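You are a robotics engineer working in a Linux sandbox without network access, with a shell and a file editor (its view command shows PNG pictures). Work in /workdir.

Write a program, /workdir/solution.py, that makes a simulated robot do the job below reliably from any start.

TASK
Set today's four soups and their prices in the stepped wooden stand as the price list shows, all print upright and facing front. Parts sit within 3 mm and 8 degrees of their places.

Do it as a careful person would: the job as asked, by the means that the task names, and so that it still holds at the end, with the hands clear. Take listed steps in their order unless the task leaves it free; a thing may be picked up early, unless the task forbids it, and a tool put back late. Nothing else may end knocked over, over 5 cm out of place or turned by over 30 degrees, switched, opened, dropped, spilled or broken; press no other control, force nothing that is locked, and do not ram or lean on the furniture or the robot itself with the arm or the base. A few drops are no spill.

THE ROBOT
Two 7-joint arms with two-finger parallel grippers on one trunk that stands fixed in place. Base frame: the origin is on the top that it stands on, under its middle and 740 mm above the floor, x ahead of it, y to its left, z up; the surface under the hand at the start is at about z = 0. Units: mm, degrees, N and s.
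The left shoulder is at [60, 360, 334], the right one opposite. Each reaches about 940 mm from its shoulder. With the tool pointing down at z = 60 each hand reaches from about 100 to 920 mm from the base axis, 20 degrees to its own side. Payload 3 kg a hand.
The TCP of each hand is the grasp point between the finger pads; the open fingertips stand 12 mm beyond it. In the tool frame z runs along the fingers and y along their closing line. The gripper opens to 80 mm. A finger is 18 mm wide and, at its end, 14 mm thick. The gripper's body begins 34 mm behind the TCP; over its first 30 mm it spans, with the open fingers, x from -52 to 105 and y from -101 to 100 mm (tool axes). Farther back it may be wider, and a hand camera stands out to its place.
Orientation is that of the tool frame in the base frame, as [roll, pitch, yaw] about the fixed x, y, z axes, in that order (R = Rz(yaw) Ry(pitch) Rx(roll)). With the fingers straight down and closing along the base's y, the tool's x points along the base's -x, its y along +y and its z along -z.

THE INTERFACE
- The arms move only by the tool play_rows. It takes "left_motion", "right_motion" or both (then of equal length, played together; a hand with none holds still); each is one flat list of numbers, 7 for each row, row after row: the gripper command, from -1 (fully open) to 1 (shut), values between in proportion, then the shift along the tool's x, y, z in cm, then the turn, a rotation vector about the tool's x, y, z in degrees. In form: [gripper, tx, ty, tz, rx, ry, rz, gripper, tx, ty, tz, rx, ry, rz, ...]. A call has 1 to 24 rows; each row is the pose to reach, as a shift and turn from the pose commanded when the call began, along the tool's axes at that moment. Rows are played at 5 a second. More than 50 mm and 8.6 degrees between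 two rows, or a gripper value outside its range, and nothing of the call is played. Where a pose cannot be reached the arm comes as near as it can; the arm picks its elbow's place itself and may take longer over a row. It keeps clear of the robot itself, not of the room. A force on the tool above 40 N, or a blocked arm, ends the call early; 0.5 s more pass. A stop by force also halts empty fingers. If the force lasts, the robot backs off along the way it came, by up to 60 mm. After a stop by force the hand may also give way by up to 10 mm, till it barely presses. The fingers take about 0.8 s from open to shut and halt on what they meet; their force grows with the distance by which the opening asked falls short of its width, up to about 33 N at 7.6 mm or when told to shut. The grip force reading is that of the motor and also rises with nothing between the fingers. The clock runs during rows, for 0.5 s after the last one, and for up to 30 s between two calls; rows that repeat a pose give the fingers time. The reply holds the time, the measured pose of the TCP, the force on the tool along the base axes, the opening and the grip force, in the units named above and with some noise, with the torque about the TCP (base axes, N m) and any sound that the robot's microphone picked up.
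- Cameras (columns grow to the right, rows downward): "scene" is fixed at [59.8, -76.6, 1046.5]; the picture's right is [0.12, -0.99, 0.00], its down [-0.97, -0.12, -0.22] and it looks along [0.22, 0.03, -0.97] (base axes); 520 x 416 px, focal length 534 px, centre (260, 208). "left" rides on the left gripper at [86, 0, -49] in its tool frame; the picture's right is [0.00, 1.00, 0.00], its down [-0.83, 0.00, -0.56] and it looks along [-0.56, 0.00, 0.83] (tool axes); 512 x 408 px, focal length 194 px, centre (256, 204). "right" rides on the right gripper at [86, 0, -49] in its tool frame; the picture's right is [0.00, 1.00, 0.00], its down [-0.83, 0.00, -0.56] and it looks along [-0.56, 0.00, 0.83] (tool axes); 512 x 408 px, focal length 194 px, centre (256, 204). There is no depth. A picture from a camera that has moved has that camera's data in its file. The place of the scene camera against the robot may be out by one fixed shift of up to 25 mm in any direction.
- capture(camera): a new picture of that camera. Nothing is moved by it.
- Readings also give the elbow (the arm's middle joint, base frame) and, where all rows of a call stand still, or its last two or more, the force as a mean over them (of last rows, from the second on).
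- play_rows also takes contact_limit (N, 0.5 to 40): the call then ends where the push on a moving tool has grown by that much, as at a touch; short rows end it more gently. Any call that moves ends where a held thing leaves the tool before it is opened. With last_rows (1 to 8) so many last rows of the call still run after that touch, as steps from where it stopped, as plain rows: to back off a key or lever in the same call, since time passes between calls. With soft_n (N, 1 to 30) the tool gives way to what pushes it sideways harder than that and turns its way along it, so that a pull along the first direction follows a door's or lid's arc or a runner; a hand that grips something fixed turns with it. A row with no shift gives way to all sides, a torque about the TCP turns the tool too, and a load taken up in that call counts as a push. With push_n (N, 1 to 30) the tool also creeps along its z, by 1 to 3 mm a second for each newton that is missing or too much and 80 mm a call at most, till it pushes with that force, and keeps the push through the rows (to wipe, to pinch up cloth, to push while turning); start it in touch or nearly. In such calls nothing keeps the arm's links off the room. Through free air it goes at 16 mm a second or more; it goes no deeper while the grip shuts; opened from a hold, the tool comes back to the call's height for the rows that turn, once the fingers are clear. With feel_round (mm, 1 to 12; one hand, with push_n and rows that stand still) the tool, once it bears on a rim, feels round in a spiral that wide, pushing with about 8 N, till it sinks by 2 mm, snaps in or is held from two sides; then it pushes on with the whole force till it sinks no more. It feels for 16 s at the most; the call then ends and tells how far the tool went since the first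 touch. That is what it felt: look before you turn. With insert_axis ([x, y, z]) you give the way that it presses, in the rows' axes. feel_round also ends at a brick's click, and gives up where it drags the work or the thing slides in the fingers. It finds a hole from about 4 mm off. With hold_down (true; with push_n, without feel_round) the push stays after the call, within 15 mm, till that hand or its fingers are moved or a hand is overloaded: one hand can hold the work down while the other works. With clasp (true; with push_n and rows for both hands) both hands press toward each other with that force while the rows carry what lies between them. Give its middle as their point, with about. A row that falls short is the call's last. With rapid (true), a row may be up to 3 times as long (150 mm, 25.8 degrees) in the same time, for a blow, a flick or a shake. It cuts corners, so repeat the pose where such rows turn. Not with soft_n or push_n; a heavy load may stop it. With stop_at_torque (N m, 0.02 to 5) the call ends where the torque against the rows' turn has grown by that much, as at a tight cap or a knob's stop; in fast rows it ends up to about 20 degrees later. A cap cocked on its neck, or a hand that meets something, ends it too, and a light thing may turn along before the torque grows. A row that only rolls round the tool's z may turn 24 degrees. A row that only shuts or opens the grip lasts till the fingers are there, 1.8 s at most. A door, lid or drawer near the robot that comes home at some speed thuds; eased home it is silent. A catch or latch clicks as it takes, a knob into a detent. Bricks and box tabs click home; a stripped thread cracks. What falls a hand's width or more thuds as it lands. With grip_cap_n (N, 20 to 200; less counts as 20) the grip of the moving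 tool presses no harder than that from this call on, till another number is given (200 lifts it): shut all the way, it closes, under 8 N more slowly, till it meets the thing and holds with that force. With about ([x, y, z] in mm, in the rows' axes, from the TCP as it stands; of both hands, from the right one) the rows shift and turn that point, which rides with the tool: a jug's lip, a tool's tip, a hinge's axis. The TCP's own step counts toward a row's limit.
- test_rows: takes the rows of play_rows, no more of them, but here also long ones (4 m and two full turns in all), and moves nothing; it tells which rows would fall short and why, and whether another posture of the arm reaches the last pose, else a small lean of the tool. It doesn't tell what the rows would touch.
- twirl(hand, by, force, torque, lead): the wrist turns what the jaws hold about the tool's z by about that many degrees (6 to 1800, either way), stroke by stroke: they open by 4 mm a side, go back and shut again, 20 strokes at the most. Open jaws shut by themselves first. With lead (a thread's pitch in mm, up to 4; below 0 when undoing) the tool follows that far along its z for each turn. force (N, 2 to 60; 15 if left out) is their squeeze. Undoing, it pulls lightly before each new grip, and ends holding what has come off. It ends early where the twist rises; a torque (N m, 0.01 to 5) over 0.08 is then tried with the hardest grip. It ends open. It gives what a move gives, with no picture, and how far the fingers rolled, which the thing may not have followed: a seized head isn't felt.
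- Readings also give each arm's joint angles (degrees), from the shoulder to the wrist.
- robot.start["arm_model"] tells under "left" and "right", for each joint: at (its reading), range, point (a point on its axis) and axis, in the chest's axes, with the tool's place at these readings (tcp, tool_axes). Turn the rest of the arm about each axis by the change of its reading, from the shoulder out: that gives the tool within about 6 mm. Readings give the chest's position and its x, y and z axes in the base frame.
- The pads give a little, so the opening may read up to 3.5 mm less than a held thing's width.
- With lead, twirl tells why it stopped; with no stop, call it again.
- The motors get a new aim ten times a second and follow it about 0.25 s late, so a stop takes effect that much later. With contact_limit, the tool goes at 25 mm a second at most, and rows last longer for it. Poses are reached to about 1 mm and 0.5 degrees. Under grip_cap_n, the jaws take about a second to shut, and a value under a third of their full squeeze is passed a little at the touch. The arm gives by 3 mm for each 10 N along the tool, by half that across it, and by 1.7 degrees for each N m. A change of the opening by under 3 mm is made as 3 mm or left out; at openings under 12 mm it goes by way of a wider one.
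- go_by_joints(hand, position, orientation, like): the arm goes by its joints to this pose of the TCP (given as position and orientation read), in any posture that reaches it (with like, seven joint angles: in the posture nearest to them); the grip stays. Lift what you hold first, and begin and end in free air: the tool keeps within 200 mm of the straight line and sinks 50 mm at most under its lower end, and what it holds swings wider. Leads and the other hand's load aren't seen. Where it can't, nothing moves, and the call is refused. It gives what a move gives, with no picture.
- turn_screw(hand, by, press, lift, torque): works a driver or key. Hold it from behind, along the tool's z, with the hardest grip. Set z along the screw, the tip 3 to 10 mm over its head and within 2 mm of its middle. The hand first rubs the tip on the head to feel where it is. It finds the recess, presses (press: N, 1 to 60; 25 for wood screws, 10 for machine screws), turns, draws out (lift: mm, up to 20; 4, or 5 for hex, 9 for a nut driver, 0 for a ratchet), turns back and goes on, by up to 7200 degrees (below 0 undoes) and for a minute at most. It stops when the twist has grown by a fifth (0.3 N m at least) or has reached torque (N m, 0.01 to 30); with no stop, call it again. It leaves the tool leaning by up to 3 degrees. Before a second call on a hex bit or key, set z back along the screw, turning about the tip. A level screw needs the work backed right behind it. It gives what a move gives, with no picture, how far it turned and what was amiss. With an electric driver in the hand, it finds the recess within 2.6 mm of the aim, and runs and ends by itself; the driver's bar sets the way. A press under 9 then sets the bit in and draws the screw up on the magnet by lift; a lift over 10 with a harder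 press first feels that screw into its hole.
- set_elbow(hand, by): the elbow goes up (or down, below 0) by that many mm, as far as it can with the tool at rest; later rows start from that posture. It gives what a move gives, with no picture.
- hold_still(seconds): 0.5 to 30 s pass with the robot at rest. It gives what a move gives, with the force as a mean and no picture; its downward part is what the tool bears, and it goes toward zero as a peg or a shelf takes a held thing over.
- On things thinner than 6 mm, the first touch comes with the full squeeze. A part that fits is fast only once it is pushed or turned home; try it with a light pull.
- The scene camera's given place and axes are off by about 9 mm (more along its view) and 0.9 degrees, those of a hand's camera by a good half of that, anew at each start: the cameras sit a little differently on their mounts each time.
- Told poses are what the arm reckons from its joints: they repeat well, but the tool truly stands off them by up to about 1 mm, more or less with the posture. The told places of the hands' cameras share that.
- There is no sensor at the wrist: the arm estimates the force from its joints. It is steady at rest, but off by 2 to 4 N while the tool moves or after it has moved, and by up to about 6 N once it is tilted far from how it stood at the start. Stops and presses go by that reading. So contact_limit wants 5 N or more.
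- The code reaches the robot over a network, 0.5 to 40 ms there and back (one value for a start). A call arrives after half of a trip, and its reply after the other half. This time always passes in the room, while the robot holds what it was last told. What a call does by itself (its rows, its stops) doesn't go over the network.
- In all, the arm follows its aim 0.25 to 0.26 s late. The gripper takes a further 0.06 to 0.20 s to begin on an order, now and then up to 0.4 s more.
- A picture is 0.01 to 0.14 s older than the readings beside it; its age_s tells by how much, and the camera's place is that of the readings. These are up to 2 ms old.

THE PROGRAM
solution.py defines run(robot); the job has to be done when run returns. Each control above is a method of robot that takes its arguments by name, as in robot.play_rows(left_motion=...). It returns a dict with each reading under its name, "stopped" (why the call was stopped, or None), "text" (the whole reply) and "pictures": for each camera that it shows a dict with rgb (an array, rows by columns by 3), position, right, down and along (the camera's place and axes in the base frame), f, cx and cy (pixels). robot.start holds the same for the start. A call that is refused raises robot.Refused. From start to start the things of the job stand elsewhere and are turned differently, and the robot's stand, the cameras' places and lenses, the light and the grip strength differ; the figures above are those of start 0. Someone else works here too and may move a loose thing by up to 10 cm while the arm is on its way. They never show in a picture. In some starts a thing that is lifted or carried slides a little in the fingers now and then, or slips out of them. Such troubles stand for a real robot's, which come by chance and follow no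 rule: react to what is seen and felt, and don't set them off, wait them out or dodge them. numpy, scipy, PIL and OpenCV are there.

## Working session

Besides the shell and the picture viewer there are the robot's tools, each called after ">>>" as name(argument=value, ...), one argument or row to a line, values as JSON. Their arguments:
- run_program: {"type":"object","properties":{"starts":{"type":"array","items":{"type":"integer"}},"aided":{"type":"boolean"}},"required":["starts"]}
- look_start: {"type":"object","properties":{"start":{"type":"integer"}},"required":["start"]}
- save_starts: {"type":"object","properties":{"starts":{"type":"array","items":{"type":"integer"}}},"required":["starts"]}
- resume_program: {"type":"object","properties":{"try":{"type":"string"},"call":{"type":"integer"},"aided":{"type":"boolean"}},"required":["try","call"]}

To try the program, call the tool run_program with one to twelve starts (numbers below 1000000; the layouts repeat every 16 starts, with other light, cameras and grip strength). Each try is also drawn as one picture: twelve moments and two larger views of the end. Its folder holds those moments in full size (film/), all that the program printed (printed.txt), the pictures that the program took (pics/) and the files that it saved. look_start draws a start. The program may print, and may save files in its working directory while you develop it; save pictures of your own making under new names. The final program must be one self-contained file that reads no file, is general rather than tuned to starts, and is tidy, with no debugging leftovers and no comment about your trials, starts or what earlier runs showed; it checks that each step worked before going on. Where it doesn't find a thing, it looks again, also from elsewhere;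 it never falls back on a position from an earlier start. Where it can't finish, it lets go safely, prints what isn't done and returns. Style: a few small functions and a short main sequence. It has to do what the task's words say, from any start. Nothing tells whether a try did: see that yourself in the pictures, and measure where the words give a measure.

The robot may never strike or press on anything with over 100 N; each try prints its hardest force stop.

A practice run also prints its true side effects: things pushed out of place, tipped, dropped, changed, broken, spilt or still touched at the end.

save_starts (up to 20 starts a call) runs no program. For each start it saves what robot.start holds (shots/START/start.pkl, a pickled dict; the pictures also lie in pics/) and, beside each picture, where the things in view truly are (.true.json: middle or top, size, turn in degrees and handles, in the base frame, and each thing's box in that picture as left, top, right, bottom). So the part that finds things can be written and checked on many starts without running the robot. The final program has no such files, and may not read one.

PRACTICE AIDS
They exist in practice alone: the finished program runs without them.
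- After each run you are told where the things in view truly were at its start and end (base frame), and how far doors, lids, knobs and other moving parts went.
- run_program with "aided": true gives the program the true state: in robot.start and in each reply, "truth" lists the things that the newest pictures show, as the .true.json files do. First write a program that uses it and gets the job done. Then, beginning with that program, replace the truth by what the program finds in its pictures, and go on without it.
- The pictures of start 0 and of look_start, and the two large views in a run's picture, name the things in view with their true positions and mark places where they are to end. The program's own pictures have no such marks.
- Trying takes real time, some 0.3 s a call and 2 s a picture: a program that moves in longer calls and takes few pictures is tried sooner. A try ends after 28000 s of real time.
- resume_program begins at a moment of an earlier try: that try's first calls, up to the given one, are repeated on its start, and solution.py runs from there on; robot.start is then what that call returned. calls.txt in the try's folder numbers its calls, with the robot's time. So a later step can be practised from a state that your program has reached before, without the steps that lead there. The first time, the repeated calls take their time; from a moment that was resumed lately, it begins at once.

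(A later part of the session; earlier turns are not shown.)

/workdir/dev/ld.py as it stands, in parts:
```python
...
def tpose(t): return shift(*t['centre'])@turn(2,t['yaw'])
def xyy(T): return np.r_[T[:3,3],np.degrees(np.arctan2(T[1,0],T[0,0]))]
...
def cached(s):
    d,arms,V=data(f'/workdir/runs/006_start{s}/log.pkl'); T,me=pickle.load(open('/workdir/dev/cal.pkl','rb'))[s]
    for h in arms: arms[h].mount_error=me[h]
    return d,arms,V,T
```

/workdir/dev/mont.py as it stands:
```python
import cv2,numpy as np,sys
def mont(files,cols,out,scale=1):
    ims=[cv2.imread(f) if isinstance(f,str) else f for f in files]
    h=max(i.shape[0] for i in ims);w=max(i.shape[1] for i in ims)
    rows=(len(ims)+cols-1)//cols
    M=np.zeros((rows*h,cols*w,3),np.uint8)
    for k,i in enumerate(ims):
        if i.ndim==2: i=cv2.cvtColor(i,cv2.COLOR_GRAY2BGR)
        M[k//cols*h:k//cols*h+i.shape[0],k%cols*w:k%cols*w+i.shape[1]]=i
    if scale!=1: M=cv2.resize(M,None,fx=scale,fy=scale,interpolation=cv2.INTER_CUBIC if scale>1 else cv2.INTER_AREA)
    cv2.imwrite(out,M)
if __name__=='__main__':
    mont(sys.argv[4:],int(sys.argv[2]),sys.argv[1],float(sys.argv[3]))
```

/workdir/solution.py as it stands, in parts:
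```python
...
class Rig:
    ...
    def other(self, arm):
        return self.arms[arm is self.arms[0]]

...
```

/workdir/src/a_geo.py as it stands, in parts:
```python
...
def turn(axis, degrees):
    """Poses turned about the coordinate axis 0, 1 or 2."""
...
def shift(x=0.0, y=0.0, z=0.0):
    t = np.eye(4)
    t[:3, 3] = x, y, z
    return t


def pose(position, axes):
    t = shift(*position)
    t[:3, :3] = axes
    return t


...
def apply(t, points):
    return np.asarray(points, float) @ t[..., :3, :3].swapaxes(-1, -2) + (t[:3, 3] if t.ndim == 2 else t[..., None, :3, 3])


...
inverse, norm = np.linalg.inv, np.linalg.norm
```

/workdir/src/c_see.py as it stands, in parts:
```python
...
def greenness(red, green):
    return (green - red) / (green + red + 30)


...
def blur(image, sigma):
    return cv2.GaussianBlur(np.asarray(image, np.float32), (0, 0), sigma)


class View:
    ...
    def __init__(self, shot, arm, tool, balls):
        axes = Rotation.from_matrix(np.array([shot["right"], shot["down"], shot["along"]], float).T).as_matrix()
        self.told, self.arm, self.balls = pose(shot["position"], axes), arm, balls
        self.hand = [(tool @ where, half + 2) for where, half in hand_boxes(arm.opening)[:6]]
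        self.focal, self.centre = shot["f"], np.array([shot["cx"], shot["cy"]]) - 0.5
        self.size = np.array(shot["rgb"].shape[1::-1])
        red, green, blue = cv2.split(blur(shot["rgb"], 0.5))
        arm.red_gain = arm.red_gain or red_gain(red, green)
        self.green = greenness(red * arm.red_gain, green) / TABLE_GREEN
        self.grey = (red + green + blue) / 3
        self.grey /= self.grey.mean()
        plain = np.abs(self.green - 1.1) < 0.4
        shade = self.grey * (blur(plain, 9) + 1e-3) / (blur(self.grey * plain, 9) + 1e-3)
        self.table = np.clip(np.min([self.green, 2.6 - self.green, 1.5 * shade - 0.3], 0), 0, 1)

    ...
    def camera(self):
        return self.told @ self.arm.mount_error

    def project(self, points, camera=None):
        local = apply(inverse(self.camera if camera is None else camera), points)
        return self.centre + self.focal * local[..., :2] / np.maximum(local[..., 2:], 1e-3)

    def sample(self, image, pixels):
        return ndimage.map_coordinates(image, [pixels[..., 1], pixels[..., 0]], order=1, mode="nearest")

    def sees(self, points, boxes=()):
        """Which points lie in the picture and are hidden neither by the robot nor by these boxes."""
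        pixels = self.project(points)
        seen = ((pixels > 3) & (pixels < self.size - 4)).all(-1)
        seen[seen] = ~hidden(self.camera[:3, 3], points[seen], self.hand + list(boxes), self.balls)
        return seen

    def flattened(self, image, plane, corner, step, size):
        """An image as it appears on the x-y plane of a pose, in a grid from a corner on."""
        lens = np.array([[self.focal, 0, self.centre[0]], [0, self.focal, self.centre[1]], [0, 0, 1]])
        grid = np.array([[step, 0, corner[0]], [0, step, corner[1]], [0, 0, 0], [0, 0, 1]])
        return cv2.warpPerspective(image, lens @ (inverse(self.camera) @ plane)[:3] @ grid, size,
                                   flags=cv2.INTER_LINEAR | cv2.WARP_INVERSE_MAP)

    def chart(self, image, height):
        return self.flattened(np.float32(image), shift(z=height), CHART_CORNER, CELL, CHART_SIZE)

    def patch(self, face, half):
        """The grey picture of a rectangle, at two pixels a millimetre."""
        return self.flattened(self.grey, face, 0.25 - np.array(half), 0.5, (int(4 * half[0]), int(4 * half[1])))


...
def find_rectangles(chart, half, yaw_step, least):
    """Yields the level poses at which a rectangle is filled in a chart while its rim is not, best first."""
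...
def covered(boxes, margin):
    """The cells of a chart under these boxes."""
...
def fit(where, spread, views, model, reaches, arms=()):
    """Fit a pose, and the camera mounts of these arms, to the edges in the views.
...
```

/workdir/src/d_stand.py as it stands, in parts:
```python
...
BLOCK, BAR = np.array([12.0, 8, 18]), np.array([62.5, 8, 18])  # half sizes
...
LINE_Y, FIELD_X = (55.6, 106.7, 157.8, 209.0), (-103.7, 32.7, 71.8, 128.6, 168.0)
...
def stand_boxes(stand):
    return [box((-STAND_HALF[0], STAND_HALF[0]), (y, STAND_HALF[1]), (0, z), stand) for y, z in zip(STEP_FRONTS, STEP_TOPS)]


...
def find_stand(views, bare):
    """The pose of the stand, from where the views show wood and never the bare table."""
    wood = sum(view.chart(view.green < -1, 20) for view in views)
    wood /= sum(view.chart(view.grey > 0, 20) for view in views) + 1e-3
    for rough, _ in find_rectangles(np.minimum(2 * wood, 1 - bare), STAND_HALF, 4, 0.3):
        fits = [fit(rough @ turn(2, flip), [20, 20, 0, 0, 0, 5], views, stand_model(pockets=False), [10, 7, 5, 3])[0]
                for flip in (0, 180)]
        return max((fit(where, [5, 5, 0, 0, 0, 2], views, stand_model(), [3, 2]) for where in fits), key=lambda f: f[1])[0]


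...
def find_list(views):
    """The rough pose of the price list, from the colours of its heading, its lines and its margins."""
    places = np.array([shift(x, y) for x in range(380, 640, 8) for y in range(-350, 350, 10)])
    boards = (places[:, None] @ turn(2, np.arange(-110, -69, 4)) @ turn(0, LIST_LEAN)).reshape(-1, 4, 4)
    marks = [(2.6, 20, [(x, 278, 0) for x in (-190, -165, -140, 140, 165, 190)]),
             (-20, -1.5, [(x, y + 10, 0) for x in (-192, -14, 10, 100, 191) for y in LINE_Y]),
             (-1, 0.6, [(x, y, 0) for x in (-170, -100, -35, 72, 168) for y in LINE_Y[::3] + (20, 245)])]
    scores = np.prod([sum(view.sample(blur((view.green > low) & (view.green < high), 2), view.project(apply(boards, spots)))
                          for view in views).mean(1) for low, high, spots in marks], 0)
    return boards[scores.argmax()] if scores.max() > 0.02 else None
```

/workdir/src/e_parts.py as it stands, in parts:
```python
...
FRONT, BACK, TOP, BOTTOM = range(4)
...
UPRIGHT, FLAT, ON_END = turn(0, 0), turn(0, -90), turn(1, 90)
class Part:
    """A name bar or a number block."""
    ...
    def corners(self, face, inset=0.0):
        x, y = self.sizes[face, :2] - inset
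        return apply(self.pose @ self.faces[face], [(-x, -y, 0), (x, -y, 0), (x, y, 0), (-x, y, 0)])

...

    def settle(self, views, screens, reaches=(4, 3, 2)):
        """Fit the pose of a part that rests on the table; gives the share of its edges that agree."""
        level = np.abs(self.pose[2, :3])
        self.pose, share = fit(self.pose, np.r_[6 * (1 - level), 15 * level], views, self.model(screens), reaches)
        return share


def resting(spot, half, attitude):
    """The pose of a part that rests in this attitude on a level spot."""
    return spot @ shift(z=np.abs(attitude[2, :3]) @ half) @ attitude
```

```bash
cd /workdir && python - <<'EOF'
s=open('src/d_stand.py').read()
i=s.index('    scores = np.prod(')
s=s[:i]+'''    scores = sum(np.prod([view.sample(blur((view.green > low) & (view.green < high), 2), view.project(apply(boards, spots))).mean(1)
                          for low, high, spots in marks], 0) for view in views)
    return boards[scores.argmax()] if scores.max() > 0.03 else None
'''
open('src/d_stand.py','w').write(s)
s=open('src/c_see.py').read()
s=s.replace('order=1, mode="nearest")','order=1)')
open('src/c_see.py','w').write(s)
EOF
cat >> src/e_parts.py <<'EOF'


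def clearest(views, point, screens, count=4):
    """The nearest views that show a point."""
    showing = [view for view in views if view.sees(point[None], screens)[0]]
    return sorted(showing, key=lambda view: apply(inverse(view.camera), point)[2])[:count]


def best_part(spot, half, views, screens):
    """The part on a spot that fits the views best, with the share of its edges that agree."""
    views, fits = clearest(views, spot[:3, 3] + [0, 0, 16], screens), []
    for attitude, yaw in itertools.product((UPRIGHT, FLAT, ON_END), (0, 90)):
        if half is BLOCK or (yaw == 0 and attitude is not ON_END):
            part = Part(half, resting(spot @ turn(2, yaw), half, attitude))
            fits.append((part, part.settle(views, screens)))
    return max(fits, key=lambda pair: pair[1])


def find_parts(views, filled, screens):
    """The parts that explain the small things in a chart of the filled cells."""
    small = cv2.morphologyEx(filled, cv2.MORPH_TOPHAT, cv2.getStructuringElement(cv2.MORPH_ELLIPSE, (27, 27)))
    parts = []
    for half, outline_half, yaw_step in ((BAR, (63, 18), 4), (BAR, (63, 9), 4), (BLOCK, (14, 10), 15)):
        for spot, score in find_rectangles(small, outline_half, yaw_step, 0.55 if half is BAR else 0.4):
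            part, share = best_part(spot, half, views, screens + [other.box for other in parts])
            part.dbg = score, share
            if share > 0.55:
                parts.append(part)
                small[covered([part.box], 8)] = 0
    return parts
EOF
cd dev; cat > t12.py <<'EOF'
from ld import *
for s in range(16,24):
    d,arms,V,T=cached(s); O=[v for v in V if v.tag in('over','stand')]; t0=time.time()
    B=find_list([v for v in V if v.tag=='over']+[v for v in V if v.tag=='list'][:1])
    B2,sb=fit(B,[20,10,20,2,5,3],[v for v in V if v.tag=='list'],list_model,[8,5,3,2])
    bare=np.max([v.chart(v.table,z) for v in O for z in (3,13)],0)
    parts=find_parts(O,np.clip((0.9-bare)/0.5,0,1),stand_boxes(T))
    print(s,xyy(B),xyy(B2),round(sb,2),round(time.time()-t0,1),len(parts))
    tr=[t for t in d['truth'][1:]]; E=[];oth=[]
    for p in parts:
        sc,sh=p.dbg
        t=min(tr,key=lambda t:norm(p.pose[:3,3]-t['centre']))
        if norm(p.pose[:3,3]-t['centre'])<4 and p.bar==('bar' in t['name']): E.append([*(p.pose[:2,3]-t['centre'][:2]),(xyy(p.pose)[3]-t['yaw']+90)%180-90,sc,sh])
        else: oth.append(f"{'BAR' if p.bar else 'b'}({p.pose[0,3]:.0f},{p.pose[1,3]:.0f},{p.pose[2,3]:.0f}) {sc:.2f} {sh:.2f}")
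    E=np.array(E); print('  ',len(E),'of',len(tr),'maxerr',np.abs(E[:,:3]).max(0),'min score/share',E[:,3:].min(0),np.median(E[:,3:],0)); print('  ',*oth)
EOF
python t12.py 2>&1 | cut -c1-300 | head -40
```

```text
16 [ 564.  270.    0. -102.] [ 571.94  261.31  -17.72 -104.92] 0.11 5.9 26
   15 of 15 maxerr [1.51 1.79 2.99] min score/share [0.58 0.73] [0.82 0.87]
   BAR(149,208,18) 0.70 1.00 BAR(335,205,18) 0.61 0.97 b(87,-215,18) 0.85 0.92 b(417,-239,18) 0.84 0.81 b(346,-431,18) 0.83 0.84 b(292,-321,18) 0.81 0.82 b(611,-555,12) 0.60 0.64 b(678,339,12) 0.56 0.58 b(633,-526,12) 0.50 0.67 b(664,-519,12) 0.47 0.74 b(676,414,8) 0.41 0.56
17 [524. -20.   0. -94.] [523.24 -25.5   -0.52 -90.63] 0.74 5.7 21
   15 of 15 maxerr [ 1.13  3.13 15.97] min score/share [0.63 0.67] [0.77 0.82]
   BAR(335,205,18) 0.61 0.96 b(88,-139,18) 0.81 0.89 b(346,-430,18) 0.78 0.86 b(149,84,18) 0.77 0.79 b(59,-78,18) 0.69 0.71 b(290,-320,18) 0.67 0.76
18 [492. -50.   0. -86.] [494.97 -49.79  -0.85 -85.26] 0.96 5.6 25
   15 of 15 maxerr [2.36 2.01 4.88] min score/share [0.57 0.74] [0.78 0.9 ]
   BAR(334,205,18) 0.61 0.98 b(425,-374,18) 0.87 0.88 b(214,-301,18) 0.86 0.85 b(346,-432,18) 0.83 0.95 b(290,-321,18) 0.82 0.84 b(144,-464,18) 0.81 0.83 b(610,-558,12) 0.60 0.62 b(636,-524,12) 0.54 0.63 b(671,-521,12) 0.51 0.76 b(615,-545,12) 0.42 0.67
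19 [540. 130.   0. -90.] [534.24 135.43  -0.97 -90.09] 0.89 6.0 21
   15 of 15 maxerr [1.65 1.72 7.47] min score/share [0.71 0.66] [0.77 0.87]
   BAR(335,405,18) 0.59 0.96 b(504,156,18) 0.83 0.67 b(290,-119,18) 0.80 0.81 b(176,-156,18) 0.80 0.86 b(470,-146,18) 0.75 0.78 b(346,-229,18) 0.71 0.82
20 [532. -70.   0. -86.] [535.13 -64.57  -0.7  -89.87] 0.9 5.9 25
   15 of 15 maxerr [2.43 1.24 9.98] min score/share [0.61 0.76] [0.76 0.82]
   BAR(336,206,18) 0.58 0.98 b(453,-511,18) 0.86 0.81 b(266,-269,18) 0.81 0.82 b(347,-430,18) 0.78 0.84 b(291,-320,18) 0.76 0.77 b(611,-557,12) 0.61 0.61 b(142,-534,18) 0.57 0.64 b(633,-525,12) 0.56 0.58 b(672,-520,12) 0.49 0.71 b(619,-538,12) 0.40 0.63
21 [532. -70.   0. -90.] [534.04 -64.86  -0.73 -89.95] 0.96 6.4 25
   15 of 15 maxerr [1.7  1.93 5.56] min score/share [0.55 0.8 ] [0.83 0.91]
   BAR(335,206,18) 0.61 1.00 BAR(124,179,18) 0.61 0.99 b(483,-307,18) 0.90 0.92 b(371,-221,18) 0.85 0.92 b(291,-322,18) 0.83 0.93 b(346,-431,18) 0.82 0.86 b(610,-560,12) 0.62 0.66 b(669,-521,12) 0.56 0.75 b(632,-526,12) 0.51 0.66 b(618,-540,12) 0.46 0.69
22 [468. 220.   0. -90.] [473.48 226.67  -1.16 -92.34] 0.77 7.3 23
   14 of 15 maxerr [2.36 2.67 4.74] min score/share [0.57 0.8 ] [0.79 0.87]
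   BAR(284,455,18) 0.55 0.98 BAR(138,799,18) 0.72 0.68 b(240,-71,18) 0.84 0.85 b(307,-85,18) 0.80 0.80 b(249,4,18) 0.79 0.91 b(74,-80,18) 0.79 0.79 b(296,-181,18) 0.77 0.89 b(561,-303,12) 0.45 0.67 b(583,-275,12) 0.44 0.60
23 [524. 130.   0. -94.] [523.33 125.65  -1.12 -90.95] 0.89 6.8 22
   15 of 15 maxerr [1.5  1.54 5.38] min score/share [0.58 0.69] [0.78 0.86]
   BAR(335,404,18) 0.59 0.97 b(477,-353,18) 0.91 0.89 b(291,-122,18) 0.81 0.87 b(138,-109,18) 0.81 0.83 b(346,-231,18) 0.77 0.83 b(515,-139,18) 0.74 0.77 b(610,-359,12) 0.50 0.58
```

```bash
cd /workdir/dev; cat > t13.py <<'EOF'
from ld import *
d,arms,V,T=cached(16); B=shift(534.4,-65.1,-.8)@turn(2,-90)@turn(0,60)
marks = [[(x, 278, 0) for x in (-190, -165, -140, 140, 165, 190)],[(x, y + 10, 0) for x in (-192, -14, 10, 100, 191) for y in LINE_Y],[(x, y, 0) for x in (-170, -100, -35, 72, 168) for y in LINE_Y[::3] + (20, 245)]]
v=[v for v in V if v.tag=='list'][0]
for mk in marks: print(v.sample(v.green,v.project(apply(B,mk))))
for v in [v for v in V if v.tag=='over']+[v]:
    b=find_list([v]); print(None if b is None else xyy(b))
d,arms,V,T=cached(22); print([(t['centre'],t['yaw']) for t in d['truth'] if 'bar' in t['name']])
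O=[v for v in V if v.tag in('over','stand')]
bare=np.max([v.chart(v.table,z) for v in O for z in (3,13)],0); f=np.clip((0.9-bare)/0.5,0,1)
small = cv2.morphologyEx(f, cv2.MORPH_TOPHAT, cv2.getStructuringElement(cv2.MORPH_ELLIPSE, (27, 27)))
mont([np.uint8(255*x.T[::-1,::-1]) for x in (f,small)],2,'a.png')
EOF
python t13.py 2>&1 | cut -c1-300 | head -40
```

```text
[3.   3.04 2.99 3.1  3.06 3.03]
[-1.44 -1.47 -1.48 -1.43 -1.46 -1.46 -1.47 -1.46 -1.43 -1.44 -1.42 -1.42 -1.41 -1.42 -1.41 -1.43 -1.44 -1.43 -1.44 -1.45]
[-0.06 -0.09 -0.05 -0.19 -0.07 -0.14 -0.09 -0.11 -0.09 -0.07 -0.09 -0.18  0.01  0.   -0.06 -0.22 -0.   -0.   -0.11 -0.14]
[ 564.  270.    0. -102.]
None
[532. -50.   0. -94.]
None
[ 564.  270.    0. -110.]
[([411.0, 492.0, 18.0], 85.0), ([148.0, 187.0, 18.0], -84.0), ([304.0, 583.0, 18.0], 171.0), ([185.0, 513.0, 18.0], 74.0)]
```

View /workdir/dev/a.png

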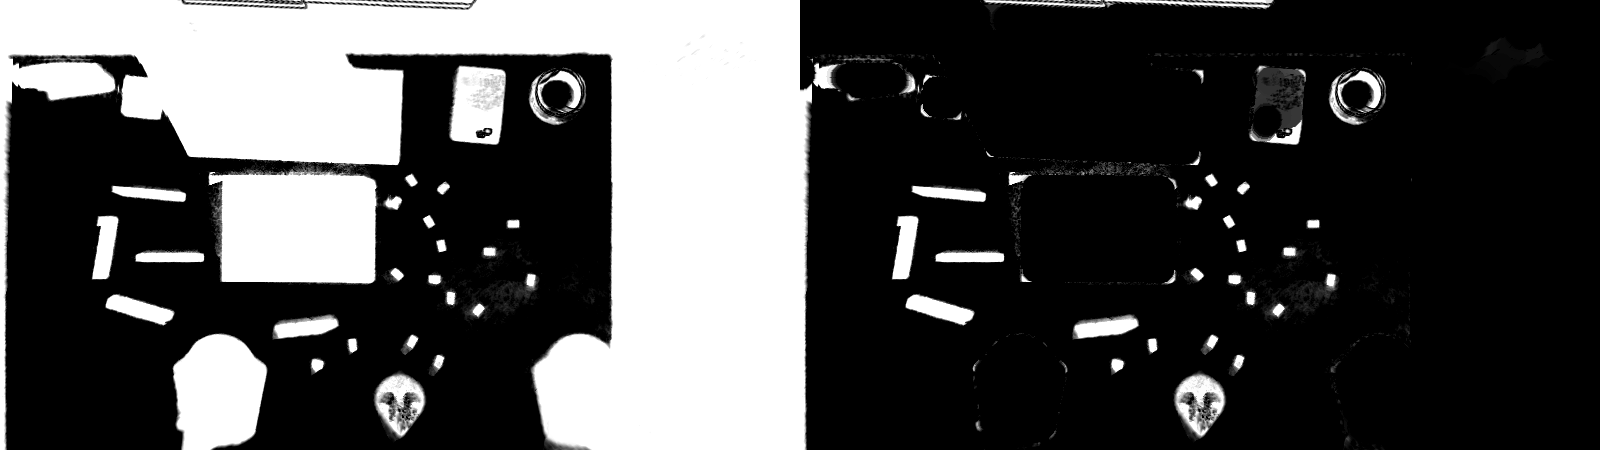

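```bash
cd /workdir && python - <<'EOF'
s=open('src/d_stand.py').read()
s=s.replace('(2.6, 20,','(2, 20,').replace('(-20, -1.5,','(-20, -0.8,').replace('(-1, 0.6,','(-0.7, 0.6,').replace('view.green < -1, 20','view.green < -0.8, 20')
s+='''

def read_list(view, board):
    """The print that belongs in each pocket, by step and place; an orange field stays empty."""
    wanted = {}
    for (step, y), (place, x) in itertools.product(enumerate(LINE_Y), enumerate(FIELD_X)):
        field, half = board @ shift(x, y), (13, 17.5) if place else (80, 17.5)
        if np.median(view.flattened(view.green, field, -np.array(half), half[1] / 4, (6, 9))) > -0.7:
            wanted[step, place] = glyph(view.patch(field, half) * (1 if place else -1))
    return wanted


def glyph(patch):
    """Bright print, cut out by its own middle and spread so that prints of any size can be compared."""
    low, high = np.percentile(patch, [25, 98])
    ink = np.clip((patch - low) / (high - low + 1e-6), 0, 1)
    moments = cv2.moments(np.float32(np.clip(3 * ink - 1, 0, 1)) + 1e-6)
    middle = np.array([moments["m10"], moments["m01"]]) / moments["m00"]
    spread = np.sqrt(np.array([moments["mu20"], moments["mu02"]]) / moments["m00"])
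    wide = patch.shape[1] > 2 * patch.shape[0]
    size, steps = ((160, 24), spread / (40, 5.5)) if wide else ((24, 32), spread[[1, 1]] / 7.5)
    cut = np.c_[np.diag(steps), middle - steps * (np.array(size) - 1) / 2]
    return cv2.warpAffine(np.float32(ink), cut, size, flags=cv2.INTER_LINEAR | cv2.WARP_INVERSE_MAP)


def likeness(a, b):
    """The correlation of two prints, once they are laid over each other and made equally sharp."""
    if a.shape != b.shape:
        return 0.0
    warp = np.eye(2, 3, dtype=np.float32)
    try:
        warp = cv2.findTransformECC(a, b, warp, cv2.MOTION_AFFINE, (cv2.TERM_CRITERIA_COUNT, 8, 0), None, 5)[1]
    except cv2.error:
        pass
    if np.abs(warp[:, :2] - np.eye(2)).max() < 0.2:
        b = cv2.warpAffine(b, warp, a.shape[::-1], flags=cv2.INTER_LINEAR | cv2.WARP_INVERSE_MAP)
    return max(np.corrcoef(blur(a, one).ravel(), blur(b, other).ravel())[0, 1]
               for one, other in ((0.5, 0.5), (1, 0.5), (1.5, 0.5), (0.5, 1), (0.5, 1.5)))
'''
open('src/d_stand.py','w').write(s)
s=open('src/c_see.py').read()
s=s.replace("self.table = np.clip(np.min([self.green, 2.6 - self.green, 1.5 * shade - 0.3], 0), 0, 1)",
"self.table = np.clip(np.min([self.green, 2.6 - self.green, 1.5 * shade - 0.3, 2 - 15 * greenness(green, blue)], 0), 0, 1)\n        self.shade = shade")
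s+='''

def sharpness(cameras, focal, size, corners):
    """Pixels a millimetre, in their worst direction, on rectangles (m, 4, 3) for cameras (n, 4, 4); 0 if out of view."""
    local = (corners.reshape(-1, 3) - cameras[:, None, :3, 3]) @ cameras[:, :3, :3]
    pixels = (focal * local[..., :2] / np.maximum(local[..., 2:], 1e-3)).reshape(len(cameras), -1, 4, 2)
    inside = ((pixels > -size[0]) & (pixels < size[1])).all((2, 3))
    u, v = [(pixels[:, :, a] + pixels[:, :, 2] - pixels[:, :, 0] - pixels[:, :, b])
            / (2 * norm(corners[:, a] - corners[:, 0], axis=1)[:, None]) for a, b in ((1, 3), (3, 1))]
    area = u[..., 1] * v[..., 0] - u[..., 0] * v[..., 1]
    total = (u ** 2 + v ** 2).sum(-1) / 2 + 1e-9
    return inside * np.maximum(area, 0) / np.sqrt(total + np.sqrt(np.maximum(total ** 2 - area ** 2, 0)))
'''
open('src/c_see.py','w').write(s)
s=open('src/e_parts.py').read()
i=s.index('def find_parts')
s=s[:i]+'''def bare_chart(views, heights):
    """How surely each cell is bare, because some view saw the table through it at one of these heights."""
    return np.clip(2 * np.max([view.chart(view.table, z) for view in views for z in heights], 0) - 0.8, 0, 1)


def find_parts(views, screens):
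    """The parts that explain the small things on the table."""
    parts, disc = [], cv2.getStructuringElement(cv2.MORPH_ELLIPSE, (27, 27))
    for half, heights, footprint in ((BAR, (3, 18, 33), (63, 9)), (BAR, (3, 13), (63, 19)),
                                     (BLOCK, (3, 18, 33), (13, 9)), (BLOCK, (3, 13), (17, 11))):
        small = cv2.morphologyEx(1 - bare_chart(views, heights), cv2.MORPH_TOPHAT, disc)
        small[covered([part.box for part in parts], 10)] = 0
        for spot, score in find_rectangles(small, footprint, 4 if half is BAR else 15, 0.45):
            part, share = best_part(spot, half, views, screens + [other.box for other in parts])
            part.dbg = score, share
            if share > 0.55 and part.tone(clearest(views, part.pose[:3, 3], screens), screens) > 0.6:
                parts.append(part)
    return parts
'''
s=s.replace('''    def settle(''','''    def tone(self, views, screens):
        """The share of the part's middle that these views show in its own colour."""
        points = apply(self.pose, np.linspace(-0.8, 0.8, 15)[:, None] * self.half * [1, 0.5, -1] if self.bar else
                       np.array(list(itertools.product((-0.6, 0, 0.6), repeat=3))) * self.half)
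        right = [0]
        for view in views:
            pixels = view.project(points[view.sees(points, screens)])
            green, shade = view.sample(view.green, pixels), view.sample(view.shade, pixels)
            right += list((np.abs(green - 0.1) < 0.5) & (shade > 0.5 if self.bar else shade < 1.0))
        return np.mean(right)

    def settle(''')
open('src/e_parts.py','w').write(s)
EOF
cd dev; sed -i 's/parts=find_parts(.*/parts=find_parts(O,stand_boxes(T))/; /bare=np.max/d; s/sc,sh=p.dbg/sc,sh=p.dbg; sc=p.tone(clearest(O,p.pose[:3,3],stand_boxes(T)),stand_boxes(T))/' t12.py; python t12.py 2>&1 | cut -c1-260 | head -40
```

```text
16 [532. -60.   0. -90.] [534.55 -65.17  -0.79 -89.94] 0.95 7.9 23
   15 of 15 maxerr [1.47 1.77 5.99] min score/share [0.65 0.72] [0.86 0.85]
   BAR(335,205,18) 0.95 0.97 BAR(149,208,18) 0.96 1.00 b(346,-431,18) 0.73 0.84 b(292,-321,18) 0.83 0.82 b(87,-215,18) 0.89 0.92 b(417,-239,18) 0.72 0.81 b(678,339,12) 0.80 0.57 b(672,373,12) 0.87 0.59
17 [524. -30.   0. -90.] [523.24 -25.51  -0.52 -90.63] 0.73 7.6 20
   14 of 15 maxerr [ 1.15  3.57 34.25] min score/share [0.72 0.66] [0.8  0.78]
   BAR(335,205,18) 0.98 0.96 b(346,-430,18) 0.66 0.86 b(88,-140,18) 0.73 0.89 b(290,-320,18) 0.67 0.76 b(149,84,18) 0.83 0.79 b(59,-78,18) 0.69 0.72
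18 [500. -50.   0. -86.] [494.97 -49.79  -0.85 -85.26] 0.96 7.6 20
   14 of 15 maxerr [2.36 1.93 4.32] min score/share [0.81 0.74] [0.88 0.88]
   BAR(334,205,18) 0.98 0.98 b(346,-431,18) 0.79 0.93 b(290,-321,18) 0.88 0.84 b(214,-301,18) 0.90 0.86 b(425,-374,18) 0.85 0.88 b(145,-464,18) 0.67 0.82
19 [540. 140.   0. -90.] [534.24 135.43  -0.97 -90.09] 0.89 8.8 21
   15 of 15 maxerr [ 2.17  2.   16.58] min score/share [0.63 0.55] [0.79 0.83]
   BAR(335,405,18) 0.98 0.96 b(176,-156,18) 0.82 0.87 b(290,-119,18) 0.79 0.81 b(504,156,18) 0.63 0.66 b(346,-229,18) 0.74 0.86 b(470,-146,18) 0.82 0.81
20 [540. -70.   0. -90.] [535.13 -64.59  -0.7  -89.88] 0.9 8.9 21
   15 of 15 maxerr [2.46 1.2  6.62] min score/share [0.61 0.74] [0.8  0.82]
   BAR(336,206,18) 0.98 0.98 b(266,-269,18) 0.80 0.82 b(347,-430,18) 0.72 0.85 b(291,-321,18) 0.80 0.81 b(146,-529,18) 0.64 0.95 b(453,-511,18) 0.69 0.81
21 [540. -70.   0. -90.] [534.04 -64.86  -0.73 -89.95] 0.96 8.4 22
   15 of 15 maxerr [1.7  1.87 4.59] min score/share [0.67 0.79] [0.89 0.91]
   BAR(124,179,18) 0.98 0.99 BAR(335,206,18) 0.98 1.00 b(483,-307,18) 0.95 0.93 b(371,-221,18) 0.89 0.93 b(291,-322,18) 0.85 0.93 b(346,-431,18) 0.90 0.86 b(672,391,12) 0.84 0.61
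22 [476. 220.   0. -94.] [473.05 213.23  -1.15 -92.34] 0.9 12.4 21
   15 of 15 maxerr [2.36 2.77 4.52] min score/share [0.73 0.8 ] [0.81 0.86]
   BAR(284,455,18) 0.98 0.98 b(307,-85,18) 0.80 0.81 b(240,-71,18) 0.75 0.85 b(296,-181,18) 0.81 0.89 b(249,4,18) 0.89 0.91 b(74,-81,18) 0.75 0.75
23 [524. 120.   0. -90.] [523.33 125.64  -1.12 -90.95] 0.89 9.3 21
   15 of 15 maxerr [ 1.48  3.06 23.11] min score/share [0.61 0.58] [0.83 0.85]
   BAR(335,404,18) 0.98 0.97 b(138,-108,18) 0.90 0.91 b(477,-353,18) 0.65 0.88 b(291,-122,18) 0.89 0.87 b(346,-231,18) 0.83 0.83 b(515,-139,18) 0.91 0.77
```

```bash
cd /workdir && python - <<'EOF'
s=open('src/e_parts.py').read()
i=s.index('    def tone'); j=s.index('    def settle')
s=s[:i]+'''    def has_its_colour(self, views, screens):
        """Whether these views show black where a block should be, or cream where a bar should be."""
        points, colours = apply(self.pose, np.array(list(itertools.product((-0.6, 0, 0.6), repeat=3))) * self.half), []
        for view in views:
            pixels = view.project(points[view.sees(points, screens)])
            colours += zip(view.sample(view.green, pixels), view.sample(view.shade, pixels))
        green, shade = np.median(colours, 0) if colours else (1, 1)
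        return -0.5 < green < 0.65 and (shade > 0.7) == self.bar

'''+s[j:]
s=s.replace("part.tone(clearest(views, part.pose[:3, 3], screens), screens) > 0.6","part.has_its_colour(clearest(views, part.pose[:3, 3], screens), screens)")
open('src/e_parts.py','w').write(s)
EOF
cd dev; cat > t14.py <<'EOF'
from ld import *
LIST={3:('clam','one','two','nine','nine'),2:('tomato',None,'eight','four','nine'),1:('tortilla','one','zero','four','nine'),0:('black',None,'nine','four','nine')}
R=[];ims=[];ink=[]
for s in range(16,24):
    d,arms,V,T=cached(s); t0=time.time(); L=[v for v in V if v.tag=='list']
    B=find_list(L[:1]); B,sb=fit(B,[20,10,20,2,5,3],L,list_model,[8,5,3,2]); B,sb=fit(B,[5,5,5,2,2,2],L[:1],list_model,[3,2])
    W=read_list(L[0],B); assert set(W)=={(r,c) for r in LIST for c in range(5) if LIST[r][c]},W.keys()
    tr=d['truth'][1:]; P=[Part(BAR if 'bar' in t['name'] else BLOCK,tpose(t)) for t in tr]
    for t,p in zip(tr,P):
        scr=stand_boxes(T)+[o.box for o in P if o is not p]
        p.settle(clearest(V,p.pose[:3,3],scr),scr); name=t['name'].split()[0 if p.bar else 1]
        for face in (FRONT,BACK):
          c=p.corners(face,1.5)
          for v in V:
            sh=sharpness(v.camera[None],v.focal,(np.array([250,200]),np.array([250,200])),c[None])[0,0]
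            if sh>0.25 and v.sees(np.r_[c,(c+np.roll(c,1,0))/2],scr).all():
                q=Part(p.half,p.pose); fs=q.settle([v],scr,(2,2))
                if norm(q.pose[:3,3]-p.pose[:3,3])>3: q=p
                pt=v.patch(q.pose@q.faces[face],q.sizes[face,:2]-2.5)
                lo,md,hi=np.percentile(pt,[8,50,92]); ink.append((p.bar,face,sh,(hi-lo)/(hi+lo+.1)))
                if face==BACK: continue
                g=glyph(pt*(-1 if p.bar else 1)); sc={}
                for (r,k),w in W.items(): sc.setdefault(LIST[r][k],[]).append(likeness(w,g))
                sc={k:np.mean(x) for k,x in sc.items()}; own=sc.pop(name); o=max(sc,key=sc.get)
                R.append((p.bar,sh,own,sc[o],name,o,s))
                if not p.bar and sh>.5: ims.append(np.uint8(255*g[::-1]))
    ims+=[np.uint8(255*w[::-1]) for k,w in W.items() if k[1]][:6]
for bar in(0,1):
  for lo,hi in((.25,.35),(.35,.5),(.5,.7),(.7,.9),(.9,3)):
    X=[r for r in R if r[0]==bar and lo<=r[1]<hi]
    if X:
        a=np.array([r[2:4] for r in X]); w=min(X,key=lambda r:r[2]-r[3])
        print(bar,lo,len(X),'own',np.percentile(a[:,0],[0,10,50]),'other',np.percentile(a[:,1],[50,100]),'margin',np.percentile(a[:,0]-a[:,1],[0,10,50]).round(3),w[4:])
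ink=np.array(ink)
for bar in(0,1):
  for f in(0,1): print('ink',bar,f,np.percentile(ink[(ink[:,0]==bar)&(ink[:,1]==f)&(ink[:,2]>.35),3],[0,5,50,95,100]))
mont(ims,26,'a.png',2)
EOF
python t14.py 2>&1 | cut -c1-260 | head -40
```

```text
0 0.25 73 own [0.51 0.79 0.94] other [0.92 0.98] margin [-0.2  -0.06  0.01] ('zero', 'one', 22)
0 0.35 85 own [0.83 0.94 0.99] other [0.94 0.99] margin [-0.04  0.    0.03] ('eight', 'zero', 18)
0 0.5 45 own [0.96 0.98 0.99] other [0.96 0.98] margin [-0.    0.01  0.04] ('zero', 'eight', 17)
0 0.7 15 own [0.99 0.99 0.99] other [0.85 0.98] margin [0.02 0.02 0.14] ('zero', 'eight', 22)
0 0.9 9 own [0.99 0.99 0.99] other [0.95 0.96] margin [0.04 0.04 0.04] ('nine', 'eight', 16)
1 0.25 14 own [0.27 0.32 0.46] other [0.5  0.68] margin [-0.12 -0.08 -0.01] ('black', 'tomato', 18)
1 0.35 25 own [0.26 0.28 0.42] other [0.55 0.71] margin [-0.15 -0.13  0.01] ('black', 'tomato', 18)
1 0.5 12 own [0.25 0.28 0.58] other [0.47 0.67] margin [-0.12 -0.09  0.15] ('black', 'tomato', 18)
1 0.7 2 own [0.29 0.29 0.32] other [0.38 0.4 ] margin [-0.08 -0.07 -0.06] ('tomato', 'tortilla', 17)
ink 0 0 [0.56 0.62 0.7  0.75 0.77]
ink 0 1 [0.05 0.07 0.15 0.3  0.54]
ink 1 0 [0.26 0.27 0.39 0.49 0.57]
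ink 1 1 [0.11 0.13 0.19 0.22 0.23]
```

View /workdir/dev/a.png

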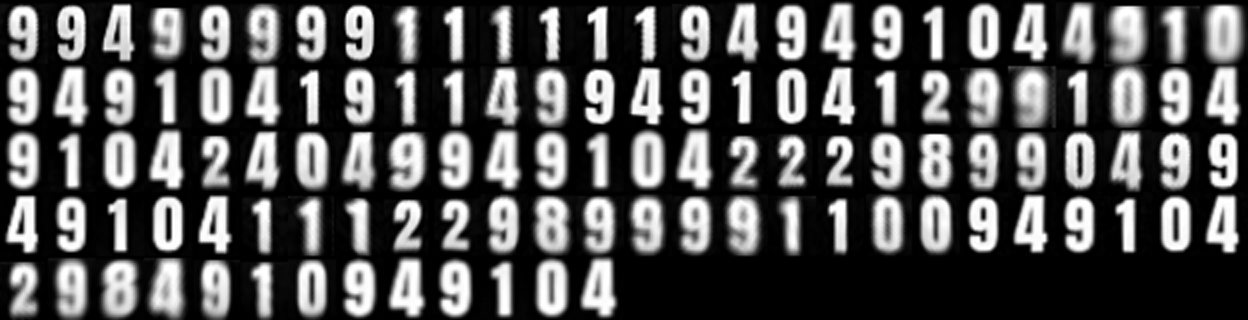

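```bash
cd /workdir/dev; cat > t15.py <<'EOF'
from ld import *
ims=[]
for s in (17,18,21):
    d,arms,V,T=cached(s); L=[v for v in V if v.tag=='list']
    B=find_list(L[:1]); B,sb=fit(B,[20,10,20,2,5,3],L,list_model,[8,5,3,2])
    for y in LINE_Y[::-1]: ims.append(L[0].patch(B@shift(FIELD_X[0],y),(80,17.5))[::-1]*120)
    tr=[t for t in d['truth'][1:] if 'bar' in t['name']]; P=[Part(BAR,tpose(t)) for t in tr]
    for t,p in zip(tr,P):
        scr=stand_boxes(T); p.settle(clearest(V,p.pose[:3,3],scr),scr); c=p.corners(FRONT,1.5)
        sh=[sharpness(v.camera[None],v.focal,(np.array([250,200]),np.array([250,200])),c[None])[0,0]*v.sees(c,scr).all() for v in V]
        ims.append(V[np.argmax(sh)].patch(p.pose@p.faces[0],p.sizes[0,:2]+2)[::-1]*160)
mont([np.uint8(np.clip(i,0,255)) for i in ims],4,'a.png')
EOF
python t15.py 2>&1 | cut -c1-260 | head -40
```

```text
(no output)
```

View /workdir/dev/a.png

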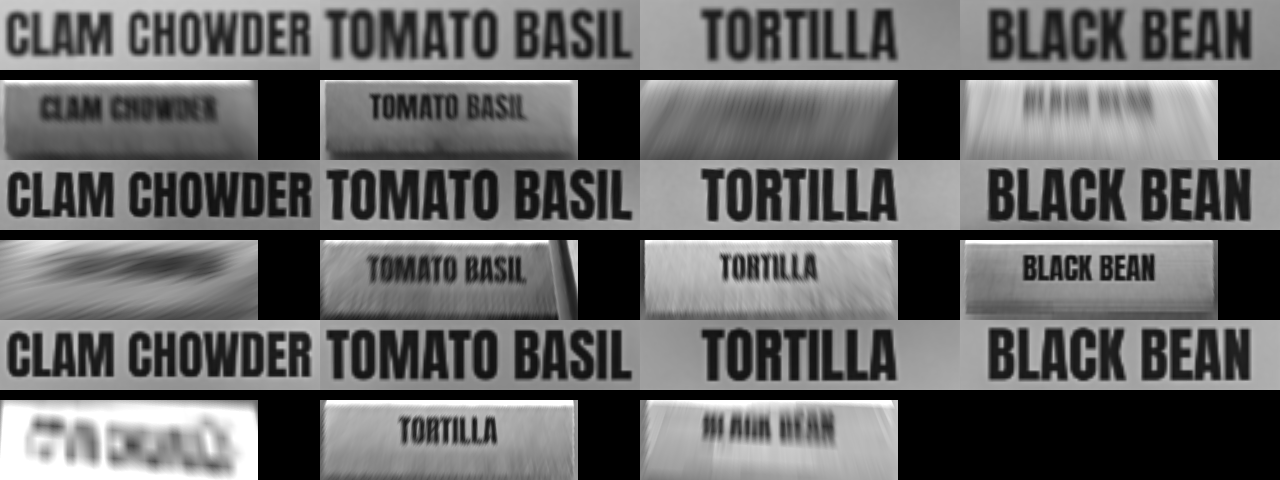

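```bash
cd /workdir && python - <<'EOF'
s=open('src/d_stand.py').read()
s=s.replace("glyph(view.patch(field, half) * (1 if place else -1))","glyph(ink(view.patch(field, half)))")
i=s.index('def glyph'); j=s.index('    moments = cv2')
s=s[:i]+'''def is_name(patch):
    return patch.shape[1] > 2 * patch.shape[0]


def ink(patch):
    """How much each pixel stands out of its row: dark for a name, bright for a digit."""
    ground = cv2.morphologyEx(patch, cv2.MORPH_CLOSE if is_name(patch) else cv2.MORPH_OPEN, np.ones((1, 61)))
    return np.abs(patch - ground) / (ground if is_name(patch) else patch.max() + 0.15)


def glyph(inked):
    """Print cut out by its own middle and spread, so that prints of any size can be compared."""
    inked = np.clip(inked / np.percentile(inked, 98), 0, 1)
'''+s[j:]
s=s.replace("np.clip(3 * ink - 1, 0, 1)","np.clip(3 * inked - 1.2, 0, 1)").replace("    wide = patch.shape[1] > 2 * patch.shape[0]\n","").replace("if wide else","if is_name(inked) else").replace("np.float32(ink)","np.float32(inked)")
open('src/d_stand.py','w').write(s)
EOF
cd dev; sed -i 's/lo,md,hi=np.percentile(pt,\[8,50,92\]); ink.append((p.bar,face,sh,(hi-lo)\/(hi+lo+.1)))/ink.append((p.bar,face,sh,np.percentile(m.ink(pt),93)))/; s/glyph(pt\*(-1 if p.bar else 1))/glyph(m.ink(pt))/' t14.py; python t14.py 2>&1 | cut -c1-260 | head -40
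```

```text
0 0.25 73 own [0.59 0.86 0.95] other [0.93 0.98] margin [-0.13 -0.04  0.01] ('eight', 'two', 23)
0 0.35 85 own [0.88 0.95 0.99] other [0.94 0.99] margin [-0.04  0.    0.03] ('eight', 'zero', 18)
0 0.5 45 own [0.95 0.98 0.99] other [0.95 0.98] margin [-0.    0.01  0.04] ('zero', 'eight', 17)
0 0.7 15 own [0.99 0.99 0.99] other [0.85 0.98] margin [0.02 0.02 0.14] ('zero', 'eight', 22)
0 0.9 9 own [0.99 0.99 0.99] other [0.95 0.96] margin [0.04 0.04 0.04] ('nine', 'eight', 16)
1 0.25 14 own [0.04 0.15 0.76] other [0.53 0.64] margin [-0.29 -0.22  0.23] ('clam', 'tortilla', 19)
1 0.35 25 own [0.14 0.51 0.9 ] other [0.59 0.65] margin [-0.42  0.03  0.28] ('clam', 'tortilla', 17)
1 0.5 12 own [0.15 0.17 0.9 ] other [0.58 0.73] margin [-0.37 -0.35  0.26] ('tomato', 'black', 17)
1 0.7 2 own [0.95 0.96 0.97] other [0.62 0.63] margin [0.33 0.33 0.35] ('tomato', 'clam', 17)
ink 0 0 [0.49 0.55 0.64 0.71 0.73]
ink 0 1 [0.03 0.04 0.08 0.13 0.34]
ink 1 0 [0.16 0.21 0.5  0.66 0.77]
ink 1 1 [0.02 0.03 0.05 0.07 0.08]
```

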